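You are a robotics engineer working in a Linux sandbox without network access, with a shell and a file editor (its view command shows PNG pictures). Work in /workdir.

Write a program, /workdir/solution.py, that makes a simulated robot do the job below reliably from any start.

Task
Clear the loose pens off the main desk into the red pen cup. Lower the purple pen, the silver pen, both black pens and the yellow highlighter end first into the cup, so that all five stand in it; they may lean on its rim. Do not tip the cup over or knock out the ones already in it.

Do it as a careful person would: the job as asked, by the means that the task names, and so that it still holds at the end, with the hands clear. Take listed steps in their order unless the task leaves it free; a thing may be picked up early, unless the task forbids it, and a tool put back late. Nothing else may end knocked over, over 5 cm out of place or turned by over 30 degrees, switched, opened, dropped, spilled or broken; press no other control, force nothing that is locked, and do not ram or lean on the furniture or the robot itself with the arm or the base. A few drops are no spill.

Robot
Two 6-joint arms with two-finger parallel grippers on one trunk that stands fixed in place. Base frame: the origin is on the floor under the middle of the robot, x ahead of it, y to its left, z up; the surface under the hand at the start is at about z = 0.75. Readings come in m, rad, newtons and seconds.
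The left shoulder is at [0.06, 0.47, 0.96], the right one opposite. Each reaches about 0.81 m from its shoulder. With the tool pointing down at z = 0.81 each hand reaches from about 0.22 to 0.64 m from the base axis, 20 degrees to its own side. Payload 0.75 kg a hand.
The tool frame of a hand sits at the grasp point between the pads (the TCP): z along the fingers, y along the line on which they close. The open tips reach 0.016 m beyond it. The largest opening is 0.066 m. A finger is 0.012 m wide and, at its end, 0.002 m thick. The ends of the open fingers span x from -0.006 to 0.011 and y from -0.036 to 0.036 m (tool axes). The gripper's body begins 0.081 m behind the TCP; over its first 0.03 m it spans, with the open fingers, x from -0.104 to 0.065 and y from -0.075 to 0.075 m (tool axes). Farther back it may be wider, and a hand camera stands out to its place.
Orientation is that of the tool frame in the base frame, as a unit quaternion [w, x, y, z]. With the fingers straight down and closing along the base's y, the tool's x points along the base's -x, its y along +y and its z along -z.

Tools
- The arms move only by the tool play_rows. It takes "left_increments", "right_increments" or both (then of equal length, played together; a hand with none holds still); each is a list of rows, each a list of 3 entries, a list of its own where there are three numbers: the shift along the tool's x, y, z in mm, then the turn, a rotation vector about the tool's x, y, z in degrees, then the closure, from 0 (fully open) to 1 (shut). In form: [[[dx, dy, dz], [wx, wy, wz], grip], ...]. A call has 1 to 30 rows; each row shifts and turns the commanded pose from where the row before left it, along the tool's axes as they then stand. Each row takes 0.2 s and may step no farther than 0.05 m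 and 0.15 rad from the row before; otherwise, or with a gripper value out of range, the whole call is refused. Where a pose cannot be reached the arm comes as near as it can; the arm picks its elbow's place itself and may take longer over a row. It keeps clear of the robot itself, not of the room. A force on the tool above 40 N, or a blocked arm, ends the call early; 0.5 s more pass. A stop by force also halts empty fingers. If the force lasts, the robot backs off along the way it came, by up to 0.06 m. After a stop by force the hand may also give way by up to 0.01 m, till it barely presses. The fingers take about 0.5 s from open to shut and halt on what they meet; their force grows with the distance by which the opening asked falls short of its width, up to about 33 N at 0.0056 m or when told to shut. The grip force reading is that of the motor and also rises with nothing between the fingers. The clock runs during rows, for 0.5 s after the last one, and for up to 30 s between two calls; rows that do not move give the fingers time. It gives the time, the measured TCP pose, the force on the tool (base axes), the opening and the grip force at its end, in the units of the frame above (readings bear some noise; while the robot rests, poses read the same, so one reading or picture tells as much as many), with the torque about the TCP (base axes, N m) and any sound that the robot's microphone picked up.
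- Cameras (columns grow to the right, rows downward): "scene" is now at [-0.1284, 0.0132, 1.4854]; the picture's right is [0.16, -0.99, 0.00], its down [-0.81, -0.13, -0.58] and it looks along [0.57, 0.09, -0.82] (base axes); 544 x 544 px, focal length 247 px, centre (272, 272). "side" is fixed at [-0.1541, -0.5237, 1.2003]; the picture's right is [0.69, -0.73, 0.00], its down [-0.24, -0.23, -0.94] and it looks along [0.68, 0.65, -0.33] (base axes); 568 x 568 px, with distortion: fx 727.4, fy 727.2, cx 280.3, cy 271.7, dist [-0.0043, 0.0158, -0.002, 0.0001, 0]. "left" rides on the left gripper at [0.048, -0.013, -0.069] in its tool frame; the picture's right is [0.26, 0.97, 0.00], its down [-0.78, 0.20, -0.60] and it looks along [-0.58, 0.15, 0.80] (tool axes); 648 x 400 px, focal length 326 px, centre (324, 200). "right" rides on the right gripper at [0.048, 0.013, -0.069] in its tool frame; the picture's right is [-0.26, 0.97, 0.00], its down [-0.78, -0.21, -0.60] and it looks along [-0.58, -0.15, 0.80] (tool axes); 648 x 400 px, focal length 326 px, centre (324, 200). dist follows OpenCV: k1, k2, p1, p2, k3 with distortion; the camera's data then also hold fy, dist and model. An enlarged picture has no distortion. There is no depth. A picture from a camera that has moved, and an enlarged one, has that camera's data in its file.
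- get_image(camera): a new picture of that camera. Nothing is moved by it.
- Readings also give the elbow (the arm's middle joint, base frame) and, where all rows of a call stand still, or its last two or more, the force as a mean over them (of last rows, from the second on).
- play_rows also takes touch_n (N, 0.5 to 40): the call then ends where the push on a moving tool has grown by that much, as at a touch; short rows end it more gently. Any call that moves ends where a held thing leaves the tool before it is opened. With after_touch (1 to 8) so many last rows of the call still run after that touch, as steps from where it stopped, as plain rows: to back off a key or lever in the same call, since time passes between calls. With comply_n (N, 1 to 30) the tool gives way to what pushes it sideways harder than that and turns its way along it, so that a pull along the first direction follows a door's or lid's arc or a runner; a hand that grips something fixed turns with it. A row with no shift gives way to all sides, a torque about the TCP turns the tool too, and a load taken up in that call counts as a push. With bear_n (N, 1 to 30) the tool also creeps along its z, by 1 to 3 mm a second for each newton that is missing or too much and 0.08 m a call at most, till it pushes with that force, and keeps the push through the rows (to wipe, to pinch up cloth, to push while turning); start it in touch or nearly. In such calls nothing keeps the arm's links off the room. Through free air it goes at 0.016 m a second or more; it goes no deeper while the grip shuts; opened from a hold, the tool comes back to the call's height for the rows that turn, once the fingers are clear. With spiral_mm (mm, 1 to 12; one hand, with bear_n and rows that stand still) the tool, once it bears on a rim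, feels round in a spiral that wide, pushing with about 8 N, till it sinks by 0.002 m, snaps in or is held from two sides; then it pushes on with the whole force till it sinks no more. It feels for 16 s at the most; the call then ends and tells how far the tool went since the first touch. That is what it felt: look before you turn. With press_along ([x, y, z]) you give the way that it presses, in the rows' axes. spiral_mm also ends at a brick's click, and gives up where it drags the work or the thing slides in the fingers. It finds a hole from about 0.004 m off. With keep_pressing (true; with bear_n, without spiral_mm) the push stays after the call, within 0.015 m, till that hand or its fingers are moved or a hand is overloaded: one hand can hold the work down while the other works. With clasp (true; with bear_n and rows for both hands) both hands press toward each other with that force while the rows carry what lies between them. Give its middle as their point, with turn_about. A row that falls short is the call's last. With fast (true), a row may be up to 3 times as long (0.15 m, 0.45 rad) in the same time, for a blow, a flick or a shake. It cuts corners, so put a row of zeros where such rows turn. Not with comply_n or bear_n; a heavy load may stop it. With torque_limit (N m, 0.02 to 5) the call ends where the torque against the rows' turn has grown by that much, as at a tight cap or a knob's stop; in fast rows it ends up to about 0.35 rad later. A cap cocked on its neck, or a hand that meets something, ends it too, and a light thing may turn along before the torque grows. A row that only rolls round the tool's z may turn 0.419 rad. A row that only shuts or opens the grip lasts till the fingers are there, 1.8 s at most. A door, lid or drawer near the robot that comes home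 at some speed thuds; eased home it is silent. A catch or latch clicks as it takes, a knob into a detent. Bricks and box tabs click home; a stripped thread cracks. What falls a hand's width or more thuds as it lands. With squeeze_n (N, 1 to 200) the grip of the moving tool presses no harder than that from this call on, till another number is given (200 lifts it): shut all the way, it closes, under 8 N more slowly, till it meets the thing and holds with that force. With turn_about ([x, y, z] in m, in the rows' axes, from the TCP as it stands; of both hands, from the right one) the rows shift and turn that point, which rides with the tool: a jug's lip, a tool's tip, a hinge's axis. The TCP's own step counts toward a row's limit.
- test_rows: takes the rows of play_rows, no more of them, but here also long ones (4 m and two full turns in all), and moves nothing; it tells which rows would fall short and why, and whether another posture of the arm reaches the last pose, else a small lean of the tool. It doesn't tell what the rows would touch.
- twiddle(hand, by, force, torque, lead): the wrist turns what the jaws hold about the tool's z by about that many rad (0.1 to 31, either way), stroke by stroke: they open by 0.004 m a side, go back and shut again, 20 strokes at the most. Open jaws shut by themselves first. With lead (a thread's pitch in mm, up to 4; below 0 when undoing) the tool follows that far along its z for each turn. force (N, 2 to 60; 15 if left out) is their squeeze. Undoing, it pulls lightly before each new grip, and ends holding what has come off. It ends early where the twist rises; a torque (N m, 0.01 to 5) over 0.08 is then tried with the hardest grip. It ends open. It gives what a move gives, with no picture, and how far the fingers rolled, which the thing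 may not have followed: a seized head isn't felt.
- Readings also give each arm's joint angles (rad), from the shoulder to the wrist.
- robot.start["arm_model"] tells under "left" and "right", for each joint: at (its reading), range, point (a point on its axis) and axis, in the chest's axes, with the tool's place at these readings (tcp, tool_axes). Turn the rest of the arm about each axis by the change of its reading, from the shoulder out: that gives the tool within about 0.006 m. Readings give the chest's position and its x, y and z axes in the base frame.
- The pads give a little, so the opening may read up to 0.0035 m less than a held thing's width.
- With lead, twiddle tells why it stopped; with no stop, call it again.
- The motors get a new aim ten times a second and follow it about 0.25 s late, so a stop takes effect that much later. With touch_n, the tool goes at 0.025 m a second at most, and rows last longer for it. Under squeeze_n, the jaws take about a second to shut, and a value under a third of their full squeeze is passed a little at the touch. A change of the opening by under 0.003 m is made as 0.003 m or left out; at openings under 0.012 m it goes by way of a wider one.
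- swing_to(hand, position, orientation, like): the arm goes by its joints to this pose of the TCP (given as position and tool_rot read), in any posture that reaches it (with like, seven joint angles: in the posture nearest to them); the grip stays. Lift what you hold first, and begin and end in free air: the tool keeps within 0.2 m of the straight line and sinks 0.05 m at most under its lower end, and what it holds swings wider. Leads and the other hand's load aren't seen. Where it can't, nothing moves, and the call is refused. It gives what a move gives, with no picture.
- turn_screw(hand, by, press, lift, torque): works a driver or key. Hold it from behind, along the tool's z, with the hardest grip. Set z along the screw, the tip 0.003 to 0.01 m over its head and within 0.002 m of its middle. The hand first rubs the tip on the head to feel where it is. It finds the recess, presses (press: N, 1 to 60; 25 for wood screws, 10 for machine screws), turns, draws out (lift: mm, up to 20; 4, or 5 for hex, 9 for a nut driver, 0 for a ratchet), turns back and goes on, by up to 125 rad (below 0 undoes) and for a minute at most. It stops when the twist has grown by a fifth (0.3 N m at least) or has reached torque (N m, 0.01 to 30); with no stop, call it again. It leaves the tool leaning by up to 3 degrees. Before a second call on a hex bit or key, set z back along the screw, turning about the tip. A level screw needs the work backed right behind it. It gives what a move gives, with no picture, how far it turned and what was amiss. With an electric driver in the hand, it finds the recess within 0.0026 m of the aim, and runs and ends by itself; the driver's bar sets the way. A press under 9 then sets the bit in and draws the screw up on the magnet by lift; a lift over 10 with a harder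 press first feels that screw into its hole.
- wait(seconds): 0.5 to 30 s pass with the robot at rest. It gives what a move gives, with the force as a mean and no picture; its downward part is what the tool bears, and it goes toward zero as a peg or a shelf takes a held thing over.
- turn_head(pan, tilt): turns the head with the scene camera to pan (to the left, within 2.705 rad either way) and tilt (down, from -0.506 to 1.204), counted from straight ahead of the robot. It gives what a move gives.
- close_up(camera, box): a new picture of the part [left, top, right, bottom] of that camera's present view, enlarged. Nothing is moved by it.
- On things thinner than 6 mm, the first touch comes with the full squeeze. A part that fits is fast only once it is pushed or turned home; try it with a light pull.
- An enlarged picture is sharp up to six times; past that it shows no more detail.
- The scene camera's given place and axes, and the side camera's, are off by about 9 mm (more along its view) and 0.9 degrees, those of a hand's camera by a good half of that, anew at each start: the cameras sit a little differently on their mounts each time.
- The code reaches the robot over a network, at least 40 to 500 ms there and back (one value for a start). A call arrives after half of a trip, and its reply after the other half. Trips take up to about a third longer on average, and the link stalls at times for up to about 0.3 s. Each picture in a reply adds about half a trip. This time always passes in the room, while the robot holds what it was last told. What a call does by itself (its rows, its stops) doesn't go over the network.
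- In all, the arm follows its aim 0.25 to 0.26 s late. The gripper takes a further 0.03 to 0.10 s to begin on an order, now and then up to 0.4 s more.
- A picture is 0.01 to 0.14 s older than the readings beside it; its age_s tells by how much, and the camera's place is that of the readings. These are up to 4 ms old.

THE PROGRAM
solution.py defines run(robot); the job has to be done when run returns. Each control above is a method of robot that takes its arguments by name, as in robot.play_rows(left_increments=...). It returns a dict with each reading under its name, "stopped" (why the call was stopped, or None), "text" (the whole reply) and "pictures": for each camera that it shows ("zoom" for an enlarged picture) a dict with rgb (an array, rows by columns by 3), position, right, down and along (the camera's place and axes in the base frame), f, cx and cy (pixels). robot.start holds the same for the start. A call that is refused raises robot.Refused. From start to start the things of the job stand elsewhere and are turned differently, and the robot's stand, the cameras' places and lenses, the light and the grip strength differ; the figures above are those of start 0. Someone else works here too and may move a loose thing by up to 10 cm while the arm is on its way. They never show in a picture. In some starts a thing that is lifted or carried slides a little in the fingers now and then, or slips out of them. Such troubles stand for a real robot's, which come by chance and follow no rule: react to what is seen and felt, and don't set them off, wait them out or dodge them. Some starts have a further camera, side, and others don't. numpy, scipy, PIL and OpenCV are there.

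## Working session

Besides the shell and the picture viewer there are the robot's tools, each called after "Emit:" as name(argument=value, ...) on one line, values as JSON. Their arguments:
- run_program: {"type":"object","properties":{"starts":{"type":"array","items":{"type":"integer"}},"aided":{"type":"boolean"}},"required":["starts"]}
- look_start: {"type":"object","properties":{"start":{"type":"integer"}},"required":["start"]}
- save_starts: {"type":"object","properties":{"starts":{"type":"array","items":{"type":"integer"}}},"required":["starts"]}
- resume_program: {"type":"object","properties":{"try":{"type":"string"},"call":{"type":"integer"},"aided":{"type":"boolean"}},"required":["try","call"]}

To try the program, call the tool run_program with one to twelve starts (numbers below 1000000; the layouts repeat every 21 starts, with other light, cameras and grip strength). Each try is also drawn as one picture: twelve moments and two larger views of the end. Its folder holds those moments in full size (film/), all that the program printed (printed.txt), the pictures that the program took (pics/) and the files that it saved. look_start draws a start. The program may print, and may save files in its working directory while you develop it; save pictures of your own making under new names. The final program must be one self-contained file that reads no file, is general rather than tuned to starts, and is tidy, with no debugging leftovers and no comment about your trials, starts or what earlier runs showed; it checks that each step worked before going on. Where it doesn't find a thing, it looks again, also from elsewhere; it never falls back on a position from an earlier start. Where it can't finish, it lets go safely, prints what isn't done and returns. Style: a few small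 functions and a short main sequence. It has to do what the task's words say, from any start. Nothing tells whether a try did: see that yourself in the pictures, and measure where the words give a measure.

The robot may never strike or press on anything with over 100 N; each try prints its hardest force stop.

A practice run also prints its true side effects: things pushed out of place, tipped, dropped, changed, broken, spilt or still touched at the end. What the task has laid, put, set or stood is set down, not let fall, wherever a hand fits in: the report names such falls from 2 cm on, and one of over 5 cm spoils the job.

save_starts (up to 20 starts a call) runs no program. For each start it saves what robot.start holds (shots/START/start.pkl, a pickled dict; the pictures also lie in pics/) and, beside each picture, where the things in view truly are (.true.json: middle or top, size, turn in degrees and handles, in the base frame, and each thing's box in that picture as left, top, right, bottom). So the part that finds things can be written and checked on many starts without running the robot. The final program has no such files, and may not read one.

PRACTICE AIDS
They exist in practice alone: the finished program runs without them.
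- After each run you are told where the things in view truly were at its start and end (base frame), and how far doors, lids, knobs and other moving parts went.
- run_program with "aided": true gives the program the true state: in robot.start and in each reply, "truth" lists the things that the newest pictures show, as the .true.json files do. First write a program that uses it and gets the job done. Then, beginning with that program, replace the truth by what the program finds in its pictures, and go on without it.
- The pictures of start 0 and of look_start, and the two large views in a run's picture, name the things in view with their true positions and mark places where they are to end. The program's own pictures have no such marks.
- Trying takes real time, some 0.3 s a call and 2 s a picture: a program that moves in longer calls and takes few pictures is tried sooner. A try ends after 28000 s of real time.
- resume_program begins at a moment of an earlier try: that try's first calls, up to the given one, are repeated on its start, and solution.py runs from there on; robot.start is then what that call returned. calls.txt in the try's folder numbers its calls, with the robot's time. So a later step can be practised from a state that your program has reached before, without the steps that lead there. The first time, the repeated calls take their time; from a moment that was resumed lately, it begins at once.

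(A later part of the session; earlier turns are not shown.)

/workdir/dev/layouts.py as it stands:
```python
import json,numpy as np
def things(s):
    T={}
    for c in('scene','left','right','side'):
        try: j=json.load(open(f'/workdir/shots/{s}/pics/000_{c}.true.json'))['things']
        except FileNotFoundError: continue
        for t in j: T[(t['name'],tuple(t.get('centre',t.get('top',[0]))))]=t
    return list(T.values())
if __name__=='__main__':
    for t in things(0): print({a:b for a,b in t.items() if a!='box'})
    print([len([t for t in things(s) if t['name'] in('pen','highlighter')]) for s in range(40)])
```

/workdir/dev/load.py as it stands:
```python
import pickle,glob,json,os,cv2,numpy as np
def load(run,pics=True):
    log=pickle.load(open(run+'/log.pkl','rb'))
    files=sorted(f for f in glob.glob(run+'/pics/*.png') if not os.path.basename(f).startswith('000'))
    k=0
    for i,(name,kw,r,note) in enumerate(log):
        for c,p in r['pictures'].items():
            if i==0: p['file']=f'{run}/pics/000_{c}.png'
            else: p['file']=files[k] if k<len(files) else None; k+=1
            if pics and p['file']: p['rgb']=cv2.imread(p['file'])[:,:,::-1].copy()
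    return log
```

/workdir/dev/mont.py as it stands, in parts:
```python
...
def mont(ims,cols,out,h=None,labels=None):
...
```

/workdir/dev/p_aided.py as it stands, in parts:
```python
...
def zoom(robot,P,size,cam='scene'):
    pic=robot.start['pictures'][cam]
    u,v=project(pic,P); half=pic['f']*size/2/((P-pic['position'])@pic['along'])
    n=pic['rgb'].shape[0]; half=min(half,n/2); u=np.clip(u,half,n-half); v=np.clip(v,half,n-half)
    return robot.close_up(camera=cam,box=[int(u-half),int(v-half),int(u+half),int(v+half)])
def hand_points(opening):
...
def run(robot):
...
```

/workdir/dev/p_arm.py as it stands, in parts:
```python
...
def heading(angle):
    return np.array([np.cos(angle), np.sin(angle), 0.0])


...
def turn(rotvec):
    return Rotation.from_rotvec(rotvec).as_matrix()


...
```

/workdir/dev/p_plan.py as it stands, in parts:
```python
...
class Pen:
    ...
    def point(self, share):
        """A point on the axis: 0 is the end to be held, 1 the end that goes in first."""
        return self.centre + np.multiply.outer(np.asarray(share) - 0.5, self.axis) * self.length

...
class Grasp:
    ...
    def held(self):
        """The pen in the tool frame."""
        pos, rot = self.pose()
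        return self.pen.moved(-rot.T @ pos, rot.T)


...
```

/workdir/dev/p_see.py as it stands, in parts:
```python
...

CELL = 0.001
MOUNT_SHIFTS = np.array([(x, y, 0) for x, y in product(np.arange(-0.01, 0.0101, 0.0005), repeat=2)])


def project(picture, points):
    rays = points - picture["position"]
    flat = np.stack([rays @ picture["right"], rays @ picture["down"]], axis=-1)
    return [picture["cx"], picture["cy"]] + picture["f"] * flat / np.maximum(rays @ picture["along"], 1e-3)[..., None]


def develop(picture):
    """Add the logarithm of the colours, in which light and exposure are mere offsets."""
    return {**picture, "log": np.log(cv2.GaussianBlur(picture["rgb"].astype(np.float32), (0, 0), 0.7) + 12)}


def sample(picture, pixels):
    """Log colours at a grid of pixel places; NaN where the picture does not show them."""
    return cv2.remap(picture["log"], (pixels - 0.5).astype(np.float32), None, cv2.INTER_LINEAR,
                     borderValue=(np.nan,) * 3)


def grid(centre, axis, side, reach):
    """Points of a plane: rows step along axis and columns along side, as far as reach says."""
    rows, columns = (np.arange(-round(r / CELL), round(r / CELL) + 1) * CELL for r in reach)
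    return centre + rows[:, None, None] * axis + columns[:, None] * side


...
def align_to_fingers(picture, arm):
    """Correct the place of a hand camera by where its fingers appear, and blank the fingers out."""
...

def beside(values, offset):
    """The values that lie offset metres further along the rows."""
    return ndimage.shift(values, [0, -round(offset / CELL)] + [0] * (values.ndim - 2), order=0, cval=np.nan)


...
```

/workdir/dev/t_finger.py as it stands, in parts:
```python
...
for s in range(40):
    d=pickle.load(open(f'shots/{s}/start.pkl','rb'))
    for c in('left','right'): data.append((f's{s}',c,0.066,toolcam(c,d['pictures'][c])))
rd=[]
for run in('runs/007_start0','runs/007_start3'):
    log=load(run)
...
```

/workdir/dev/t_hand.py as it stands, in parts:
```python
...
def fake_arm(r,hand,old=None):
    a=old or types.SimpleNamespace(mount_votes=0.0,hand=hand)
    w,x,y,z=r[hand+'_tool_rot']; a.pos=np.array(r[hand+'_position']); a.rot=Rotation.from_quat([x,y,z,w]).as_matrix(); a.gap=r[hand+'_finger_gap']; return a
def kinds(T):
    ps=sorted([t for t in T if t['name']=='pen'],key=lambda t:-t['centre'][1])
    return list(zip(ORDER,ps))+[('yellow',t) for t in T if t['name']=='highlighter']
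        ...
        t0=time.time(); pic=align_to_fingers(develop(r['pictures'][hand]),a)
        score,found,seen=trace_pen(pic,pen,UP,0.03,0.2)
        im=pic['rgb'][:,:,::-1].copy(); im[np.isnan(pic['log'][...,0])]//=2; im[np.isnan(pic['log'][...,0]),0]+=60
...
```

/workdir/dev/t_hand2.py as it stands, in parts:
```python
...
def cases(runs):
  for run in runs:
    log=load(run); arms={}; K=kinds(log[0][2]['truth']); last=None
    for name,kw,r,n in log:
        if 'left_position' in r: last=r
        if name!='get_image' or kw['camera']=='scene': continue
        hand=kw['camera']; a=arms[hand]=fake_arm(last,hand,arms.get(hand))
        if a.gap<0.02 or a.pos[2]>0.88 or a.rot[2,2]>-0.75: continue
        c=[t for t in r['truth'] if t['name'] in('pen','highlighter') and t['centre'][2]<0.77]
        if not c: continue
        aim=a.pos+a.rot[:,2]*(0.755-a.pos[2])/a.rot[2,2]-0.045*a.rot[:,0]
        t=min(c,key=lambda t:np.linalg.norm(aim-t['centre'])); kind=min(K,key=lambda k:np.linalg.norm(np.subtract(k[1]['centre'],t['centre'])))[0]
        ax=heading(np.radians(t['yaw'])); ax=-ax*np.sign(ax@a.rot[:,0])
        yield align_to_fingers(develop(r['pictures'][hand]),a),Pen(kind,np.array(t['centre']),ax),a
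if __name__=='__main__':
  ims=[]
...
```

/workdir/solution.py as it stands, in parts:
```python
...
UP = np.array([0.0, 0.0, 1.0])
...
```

View /workdir/v/a.png

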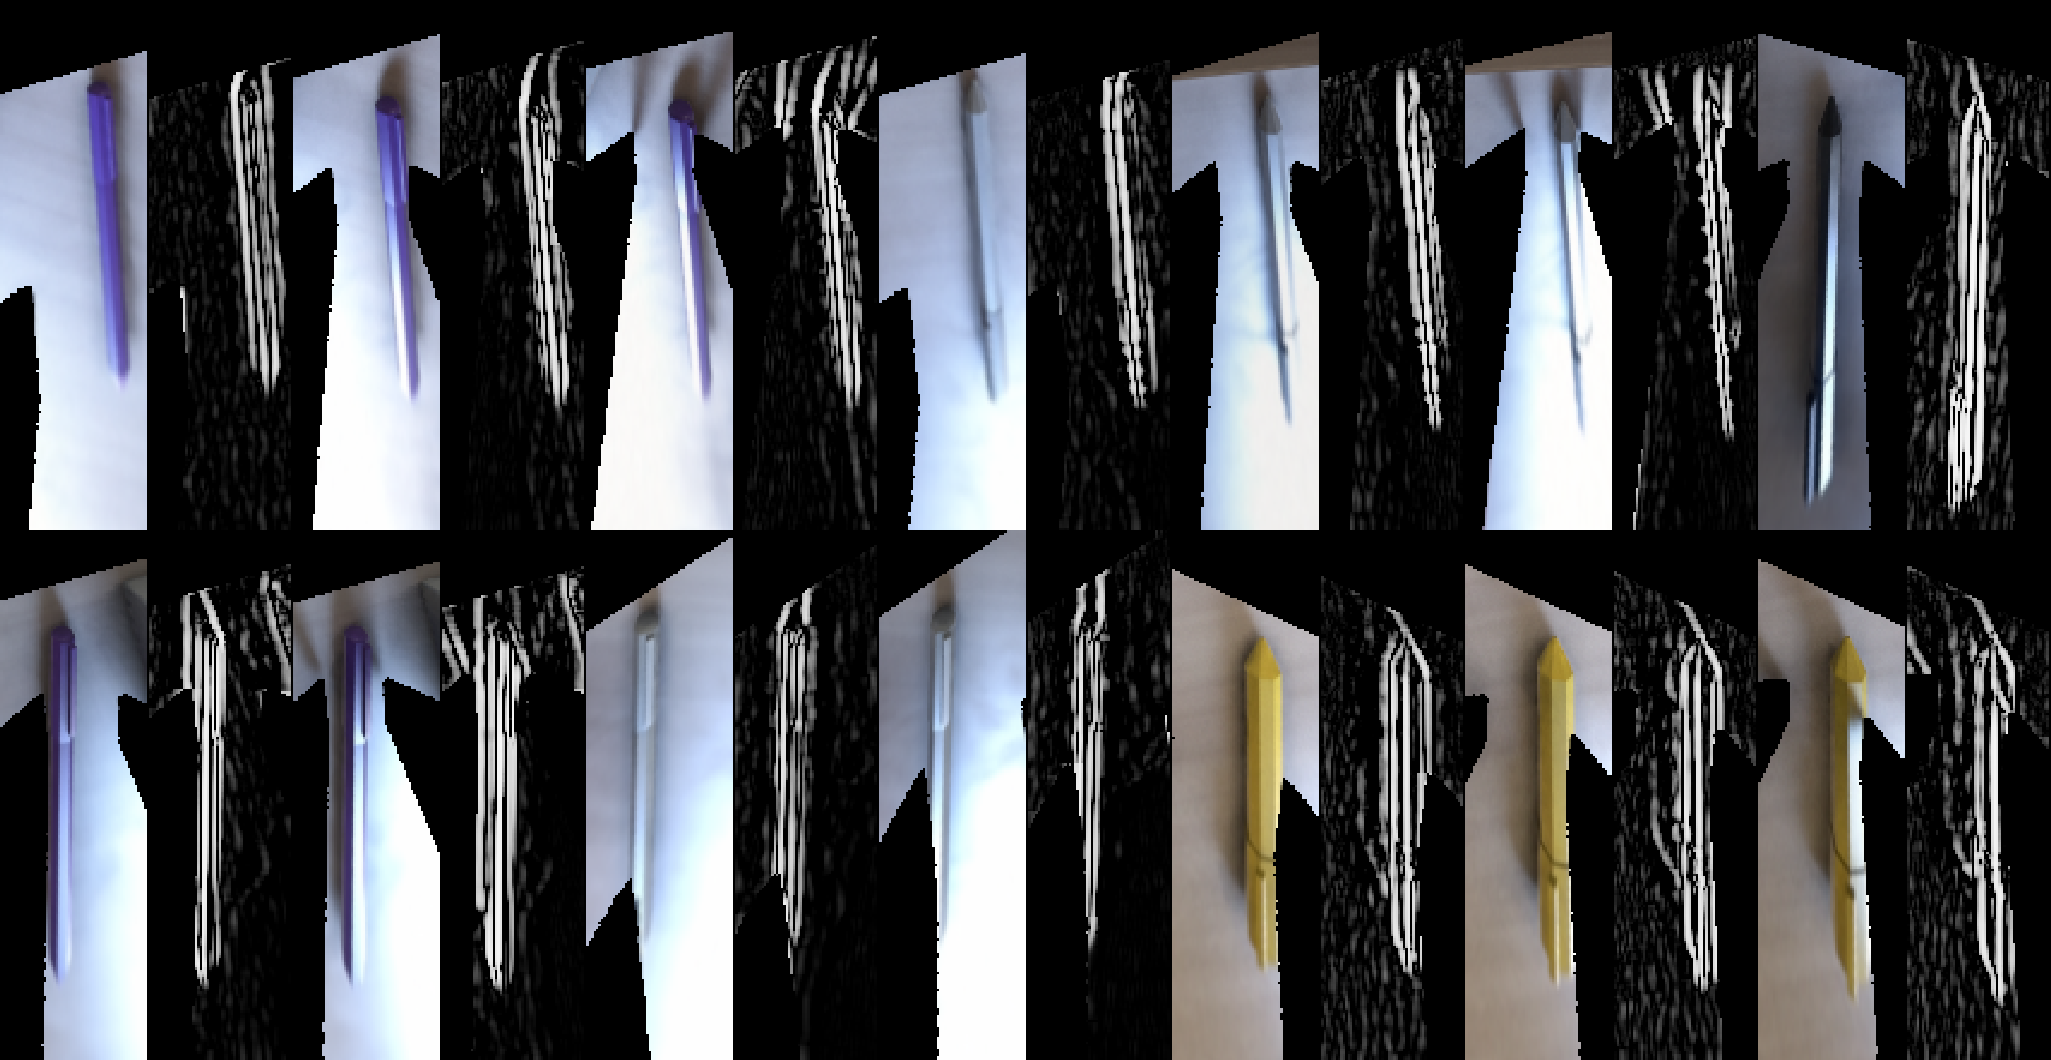

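```bash
cd /workdir; cat > dev/t_inv.py <<'E'
from t_hand2 import *
import pickle
from layouts import things
def offdesk(c):
    light=c.mean(axis=2); hue=np.stack([c[...,0]-c[...,2],c[...,1]-(c[...,0]+c[...,2])/2],-1)
    ok=np.isfinite(light); keep=ok.copy()
    X=np.stack([np.ones_like(light),light-np.nanmedian(light)],-1)
    res=hue-np.nanmedian(hue,axis=(0,1))
    for it in range(5):
        d=np.linalg.norm(res,axis=2); keep=ok&(d<np.nanpercentile(d,75))
        res=hue-X@np.linalg.lstsq(X[keep],hue[keep],rcond=None)[0]
    return res
def show(c):
    r=offdesk(c); a=np.nan_to_num(np.exp(c[...,::-1])-12); a=a*150/np.nanmedian(np.exp(c)-12)
    b=np.repeat(np.nan_to_num(128-r[...,:1]*800,nan=0),3,2)
    return np.hstack([a,b]).clip(0,255).astype(np.uint8)
if __name__=='__main__':
  ims=[]
  for k,(pic,pen,a) in enumerate(cases(['runs/007_start0','runs/007_start3'])):
    if k not in(4,6,7,32,33,10): continue
    pts=grid(pen.centre,pen.axis,np.cross(UP,pen.axis),(0.11,0.04)); ims.append(show(sample(pic,project(pic,pts))))
  for s in range(40):
    d=pickle.load(open(f'shots/{s}/start.pkl','rb')); t=kinds(things(s))[1][1]; ax=heading(np.radians(t['yaw'])); ax*=np.sign(ax[0])
    for hand in('left','right'):
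        pic=align_to_fingers(develop(d['pictures'][hand]),fake_arm(d,hand)); pts=grid(np.array(t['centre']),ax,np.cross(UP,ax),(0.11,0.04)); c=sample(pic,project(pic,pts))
        if np.isfinite(c).mean()>0.8: ims.append(show(c)); break
  print(len(ims)); mont([cv2.resize(i,None,fx=1.5,fy=1.5) for i in ims[:32]],8,'v/a.png')
E
python3 dev/t_inv.py
```

```text
41
```

View /workdir/v/a.png

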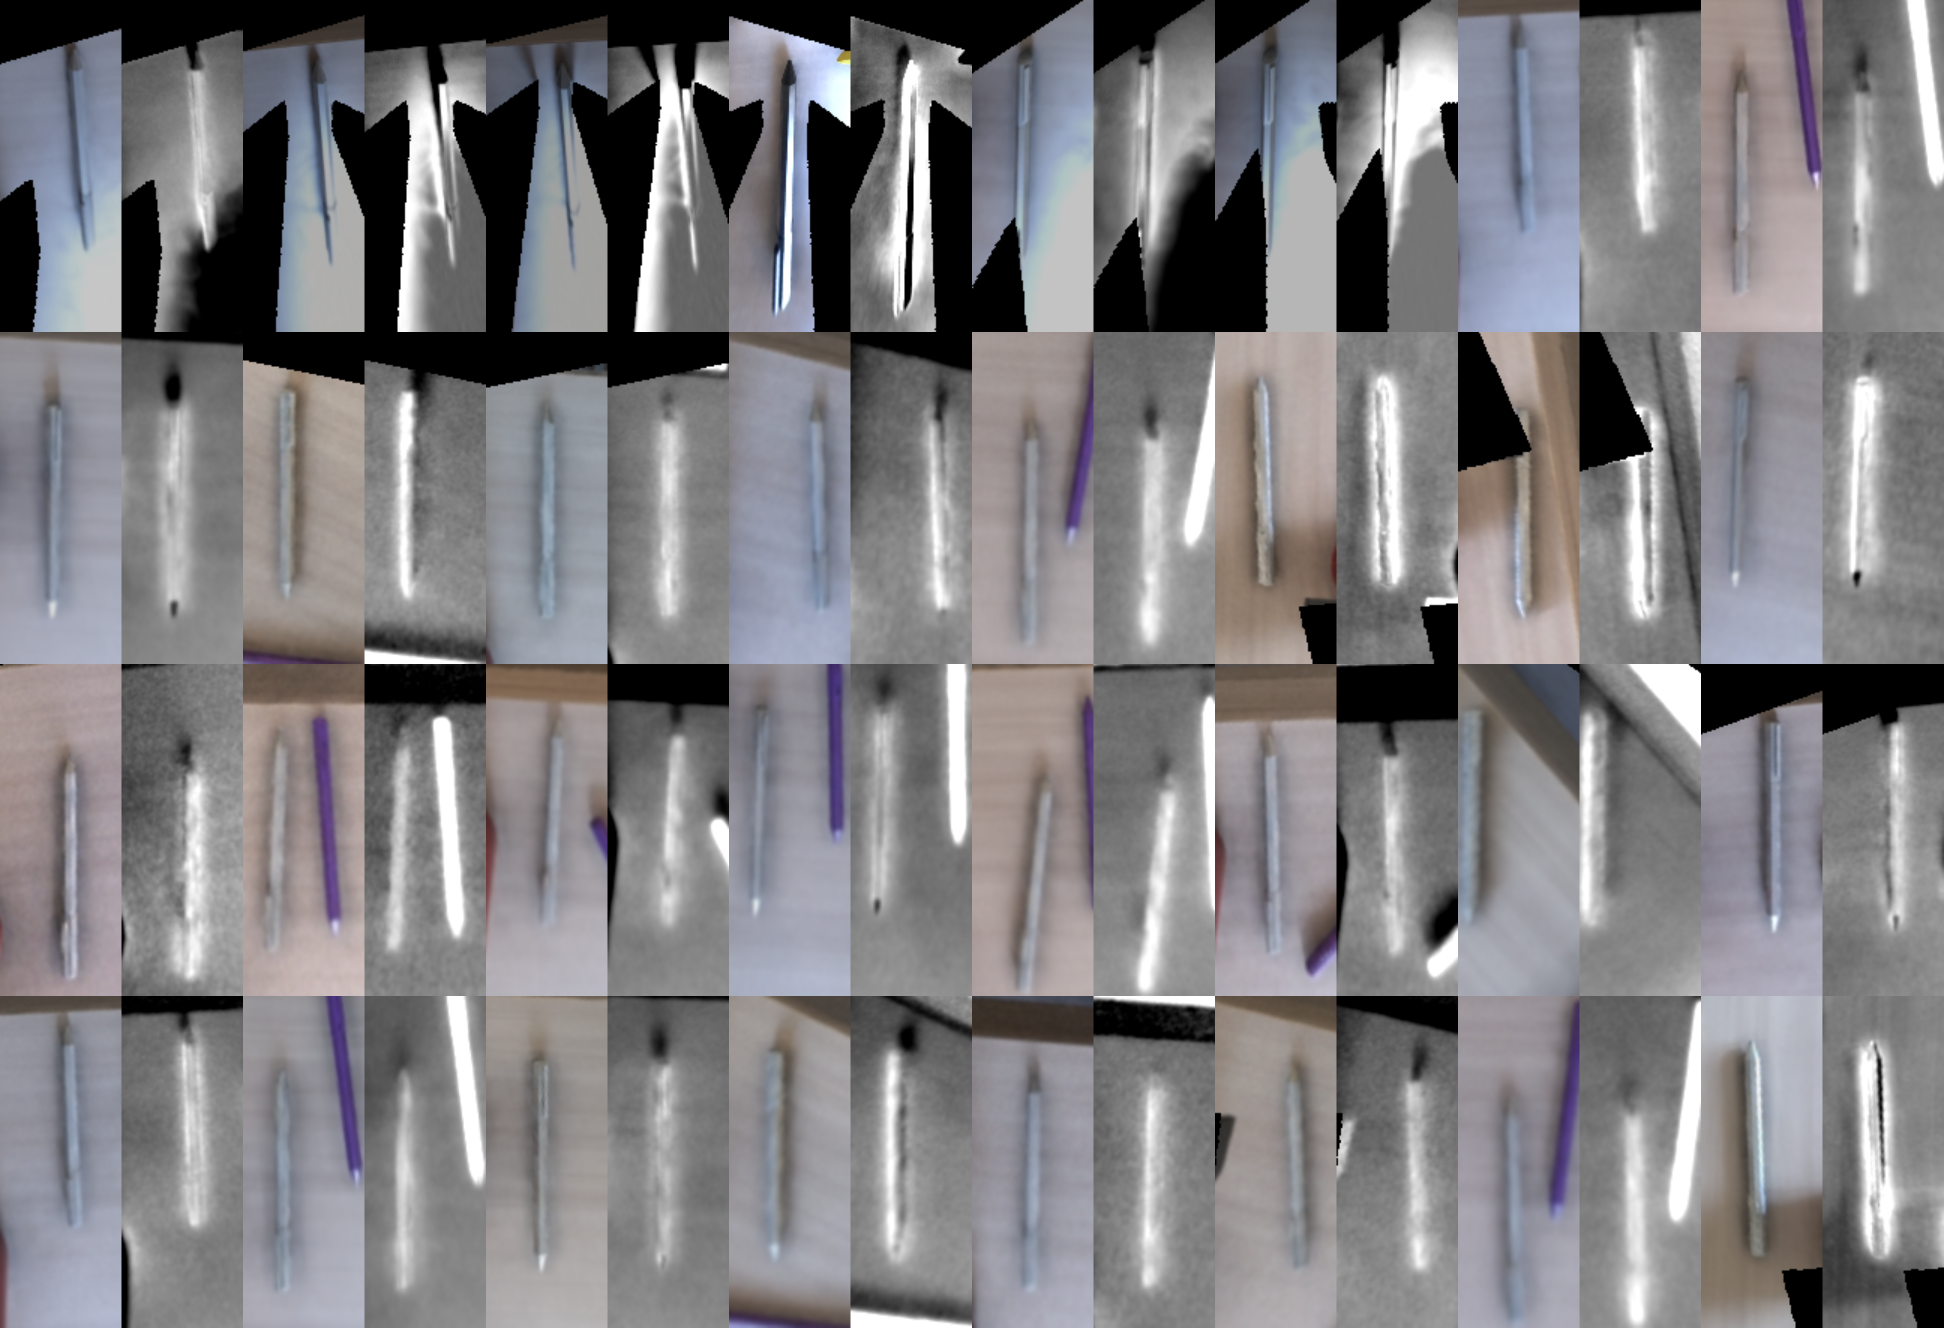

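```bash
cd /workdir; python3 - <<'E'
s=open('dev/p_see.py').read()
a=s.index('def beside')
s=s[:a]+'''def stand_out(values):
    """By how much each place exceeds its surroundings, from 0 to 1; NaN stays NaN."""
    levels = np.uint8(np.clip(128 + 20 * np.nan_to_num(values - np.nanmedian(values)), 0, 255))
    return np.clip((np.float32(levels) - cv2.medianBlur(levels, 35)) / 20, 0, 1) + 0 * values


def bar_kernel(length, width, angle):
    """Weights that average over a bar at this angle to the columns, less the strips beside it."""
    steps = np.arange(-round(length / 2 / CELL) - 12, round(length / 2 / CELL) + 13) * CELL
    along = np.abs(steps[:, None] * np.cos(angle) + steps * np.sin(angle))
    across = np.abs(steps * np.cos(angle) - steps[:, None] * np.sin(angle))
    bar = np.clip((width / 2 - across) / CELL + 0.5, 0, 1) * (along < length / 2)
    flanks = np.clip((0.003 - np.abs(across - width / 2 - 0.005)) / CELL + 0.5, 0, 1) * (along < length / 2)
    return np.float32(bar / bar.sum() - flanks / flanks.sum())


def bar_scores(evidence, length, width, angles):
    """For each place, the score and the angle of the best bar centred there."""
    scores = np.array([cv2.filter2D(np.nan_to_num(evidence), -1, bar_kernel(length, width, angle),
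                                    borderType=cv2.BORDER_CONSTANT) for angle in angles])
    return scores.max(axis=0), angles[scores.argmax(axis=0)]


def bar_extent(evidence, cell, angle, width, reach):
    """Where the bar through a cell begins and ends, measured from that cell, and whether its beginning shows."""
    steps = np.arange(-round(reach / CELL), round(reach / CELL) + 1)
    offsets = np.linspace(-1, 1, 13) * (width / 2 + 0.005) / CELL
    rows = cell[0] + steps[:, None] * np.cos(angle) - offsets * np.sin(angle)
    columns = cell[1] + steps[:, None] * np.sin(angle) + offsets * np.cos(angle)
    strip = ndimage.map_coordinates(evidence, [rows, columns], order=1, cval=np.nan)
    profile = np.sort(strip[:, 3:10], axis=1)[:, 3:].mean(axis=1) - np.nan_to_num(np.fmin(strip[:, 0], strip[:, -1]))
    gains = np.cumsum(np.nan_to_num(profile - 0.4 * np.nanpercentile(profile, 80)))
    last = np.argmax(gains - np.minimum.accumulate(gains))
    first = last - np.argmin(gains[last::-1])
    return steps[first] * CELL, steps[last] * CELL, first > 3 and np.isfinite(profile[first - 3])


def trace_pen(picture, pen, slack):
    """Find a lying pen near where it is expected, by the half that is to be held."""
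    side = np.cross(UP, pen.axis)
    points = grid(pen.point(0.3), pen.axis, side, (0.075 + slack, 0.03 + slack))
    evidence = stand_out(sample(picture, project(picture, points)) @ np.float32(COLOUR_KEY[pen.kind]))
    scores, angles = bar_scores(evidence, 0.6 * pen.length, pen.width, np.arange(-0.24, 0.25, 0.02))
    away = np.linalg.norm(points - pen.point(0.3), axis=2) / slack
    cell = np.unravel_index(np.argmax(scores * (1 - 0.3 * away ** 2).clip(0)), scores.shape)
    first, _, shows = bar_extent(evidence, cell, angles[cell], pen.width, 0.1)
    axis = turn(UP * angles[cell]) @ pen.axis
    return scores[cell], Pen(pen.kind, points[cell] + axis * (first + pen.length / 2), axis), shows


'''
s=s.replace('''CELL = 0.001
''','''CELL = 0.001
# Weights on log red, green and blue under which such a pen exceeds the desk by about 1, and a shadow does not.
COLOUR_KEY = {"purple": (0, -2.5, 2.5), "silver": (-9, -0.7, 7.7), "black": (-0.4, -0.4, -0.4), "yellow": (0.8, 0.8, -1.6)}
''')
open('dev/p_see.py','w').write(s)
s=open('dev/t_hand.py').read()
s=s.replace("trace_pen(pic,pen,UP,0.03,0.2)","trace_pen(pic,pen,0.03)")
open('dev/t_hand.py','w').write(s)
E
python3 dev/t_hand.py runs/007_start0 runs/007_start3
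```

```text
start0 silver 0.70 True [-2.  8.  0.] 2.3 [2.  1.5 0. ] 0.07s
start0 silver 0.73 True [8. 8. 0.] 1.1 [2. 1. 0.] 0.07s
start0 silver 0.68 True [7. 7. 0.] 2.3 [2. 1. 0.] 0.07s
start0 silver 0.56 True [ 6. 11.  0.] -0.0 [2. 1. 0.] 0.07s
start3 silver 0.29 True [-9.  4.  0.] -1.1 [ 2.  -3.5  0. ] 0.07s
start3 silver 0.34 True [-7.  8.  0.] -4.6 [ 2.  -3.5  0. ] 0.08s
```

View /workdir/v/a.png

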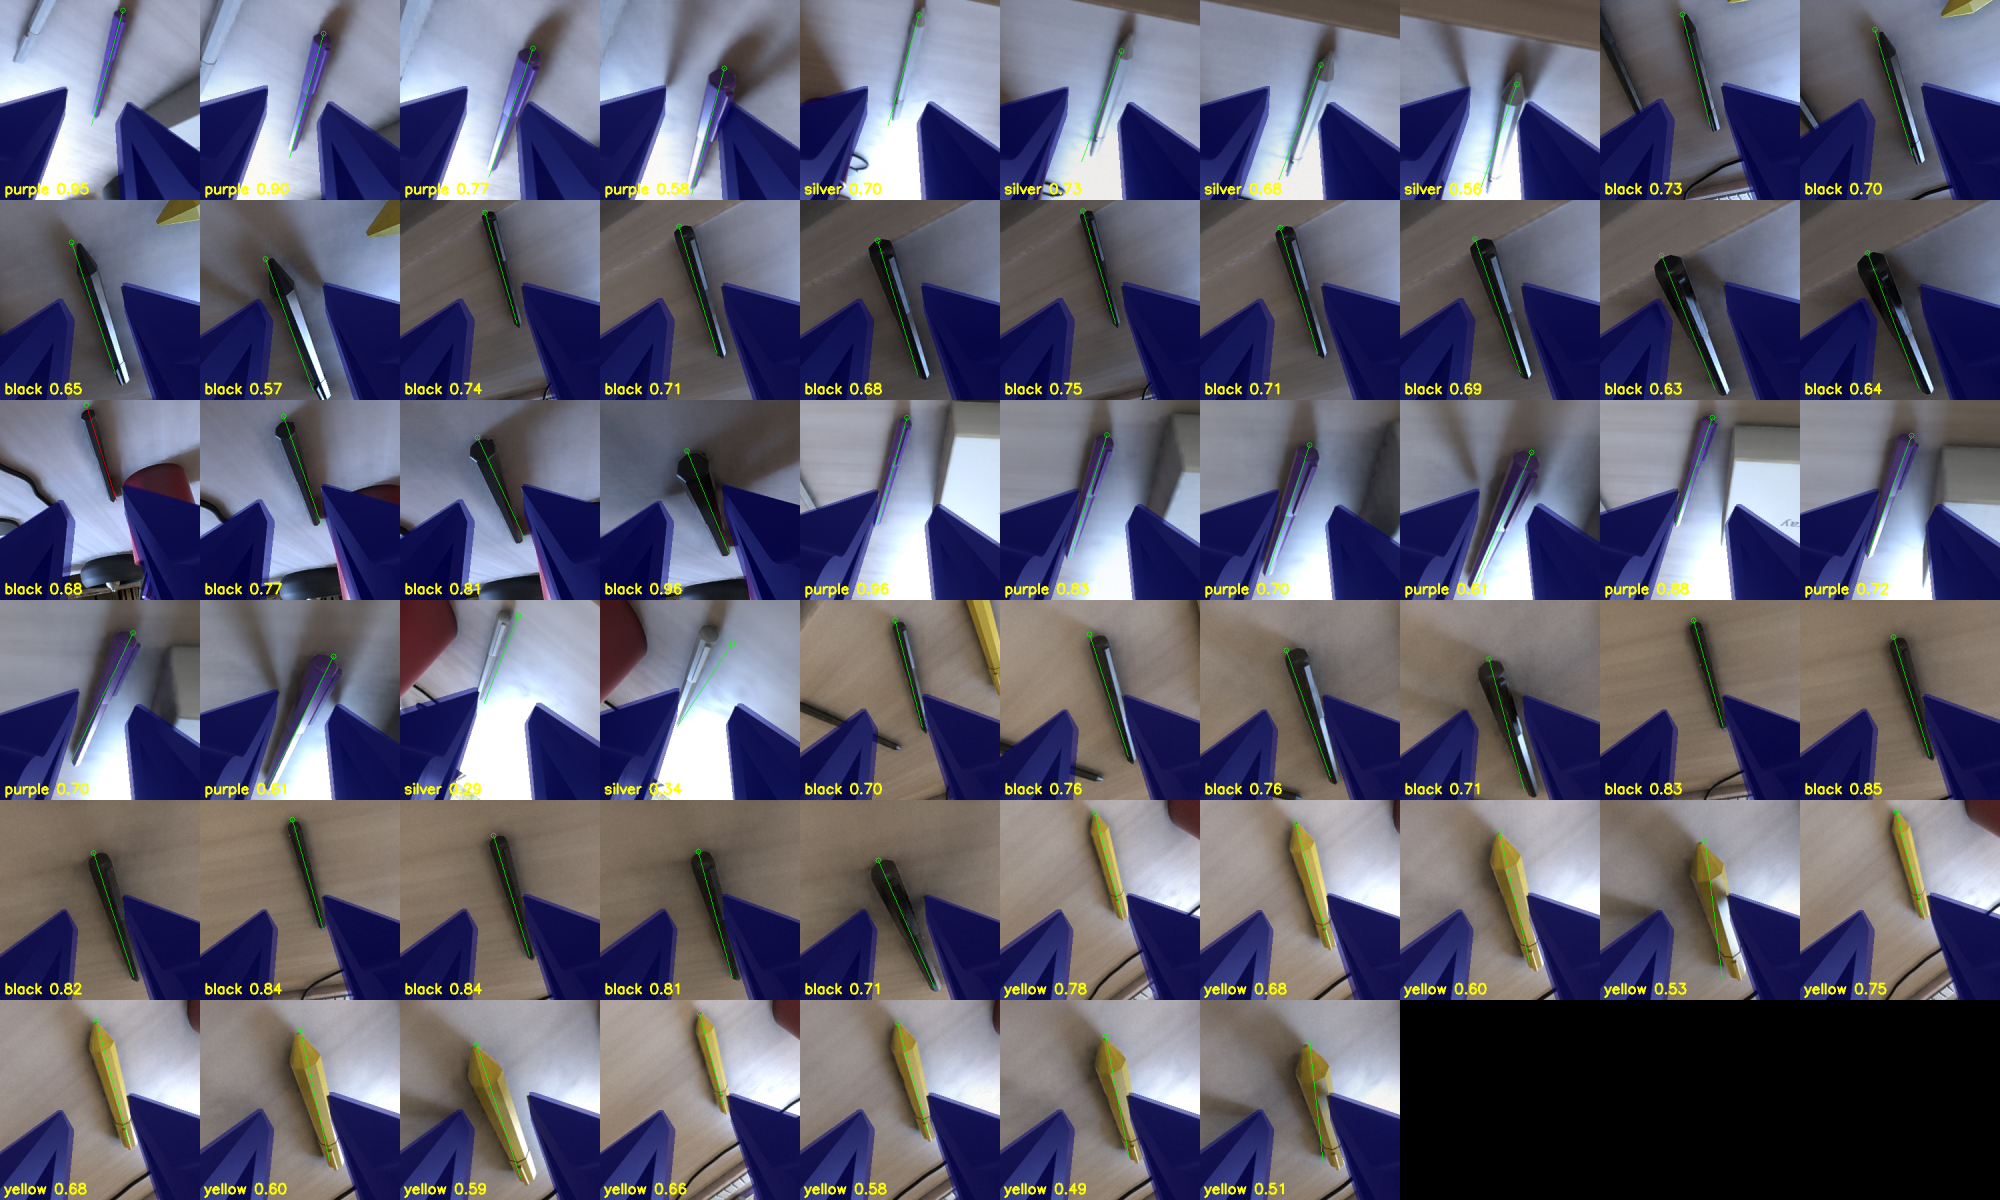

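```bash
cd /workdir; cat > dev/t_surv0.py <<'E'
from t_hand import *
ims=[]
for run in('006_start0','006_start1','006_start3','006_start5','007_start0','008_start19'):
    log=load('runs/'+run); z=[(r['pictures']['zoom'],r['truth']) for n,kw,r,nt in log if n=='close_up' and (run[2]!='7' or nt.get('tag')=='survey')]
    pic=develop(z[3 if run[2]=='7' else 0][0])
    pts=grid(np.array([0.52,-0.03,0.755]),-AHEAD,-LEFT,(0.23,0.42)); c=sample(pic,project(pic,pts))
    a=np.nan_to_num(np.exp(c[...,::-1])-12); a=a*150/np.nanmedian(np.exp(c)-12)
    g=np.nan_to_num(np.abs(cv2.morphologyEx(np.nan_to_num(c),cv2.MORPH_GRADIENT,np.ones((5,5)))).max(2))
    e=np.nan_to_num(stand_out(c@np.float32(COLOUR_KEY['silver'])))
    ims+= [a.clip(0,255).astype(np.uint8),np.repeat((g*500).clip(0,255)[...,None],3,2).astype(np.uint8),np.repeat((e*255)[...,None],3,2).astype(np.uint8)]
mont(ims,3,'v/a.png',300)
E
python3 dev/t_surv0.py
```

```text
(no output)
```

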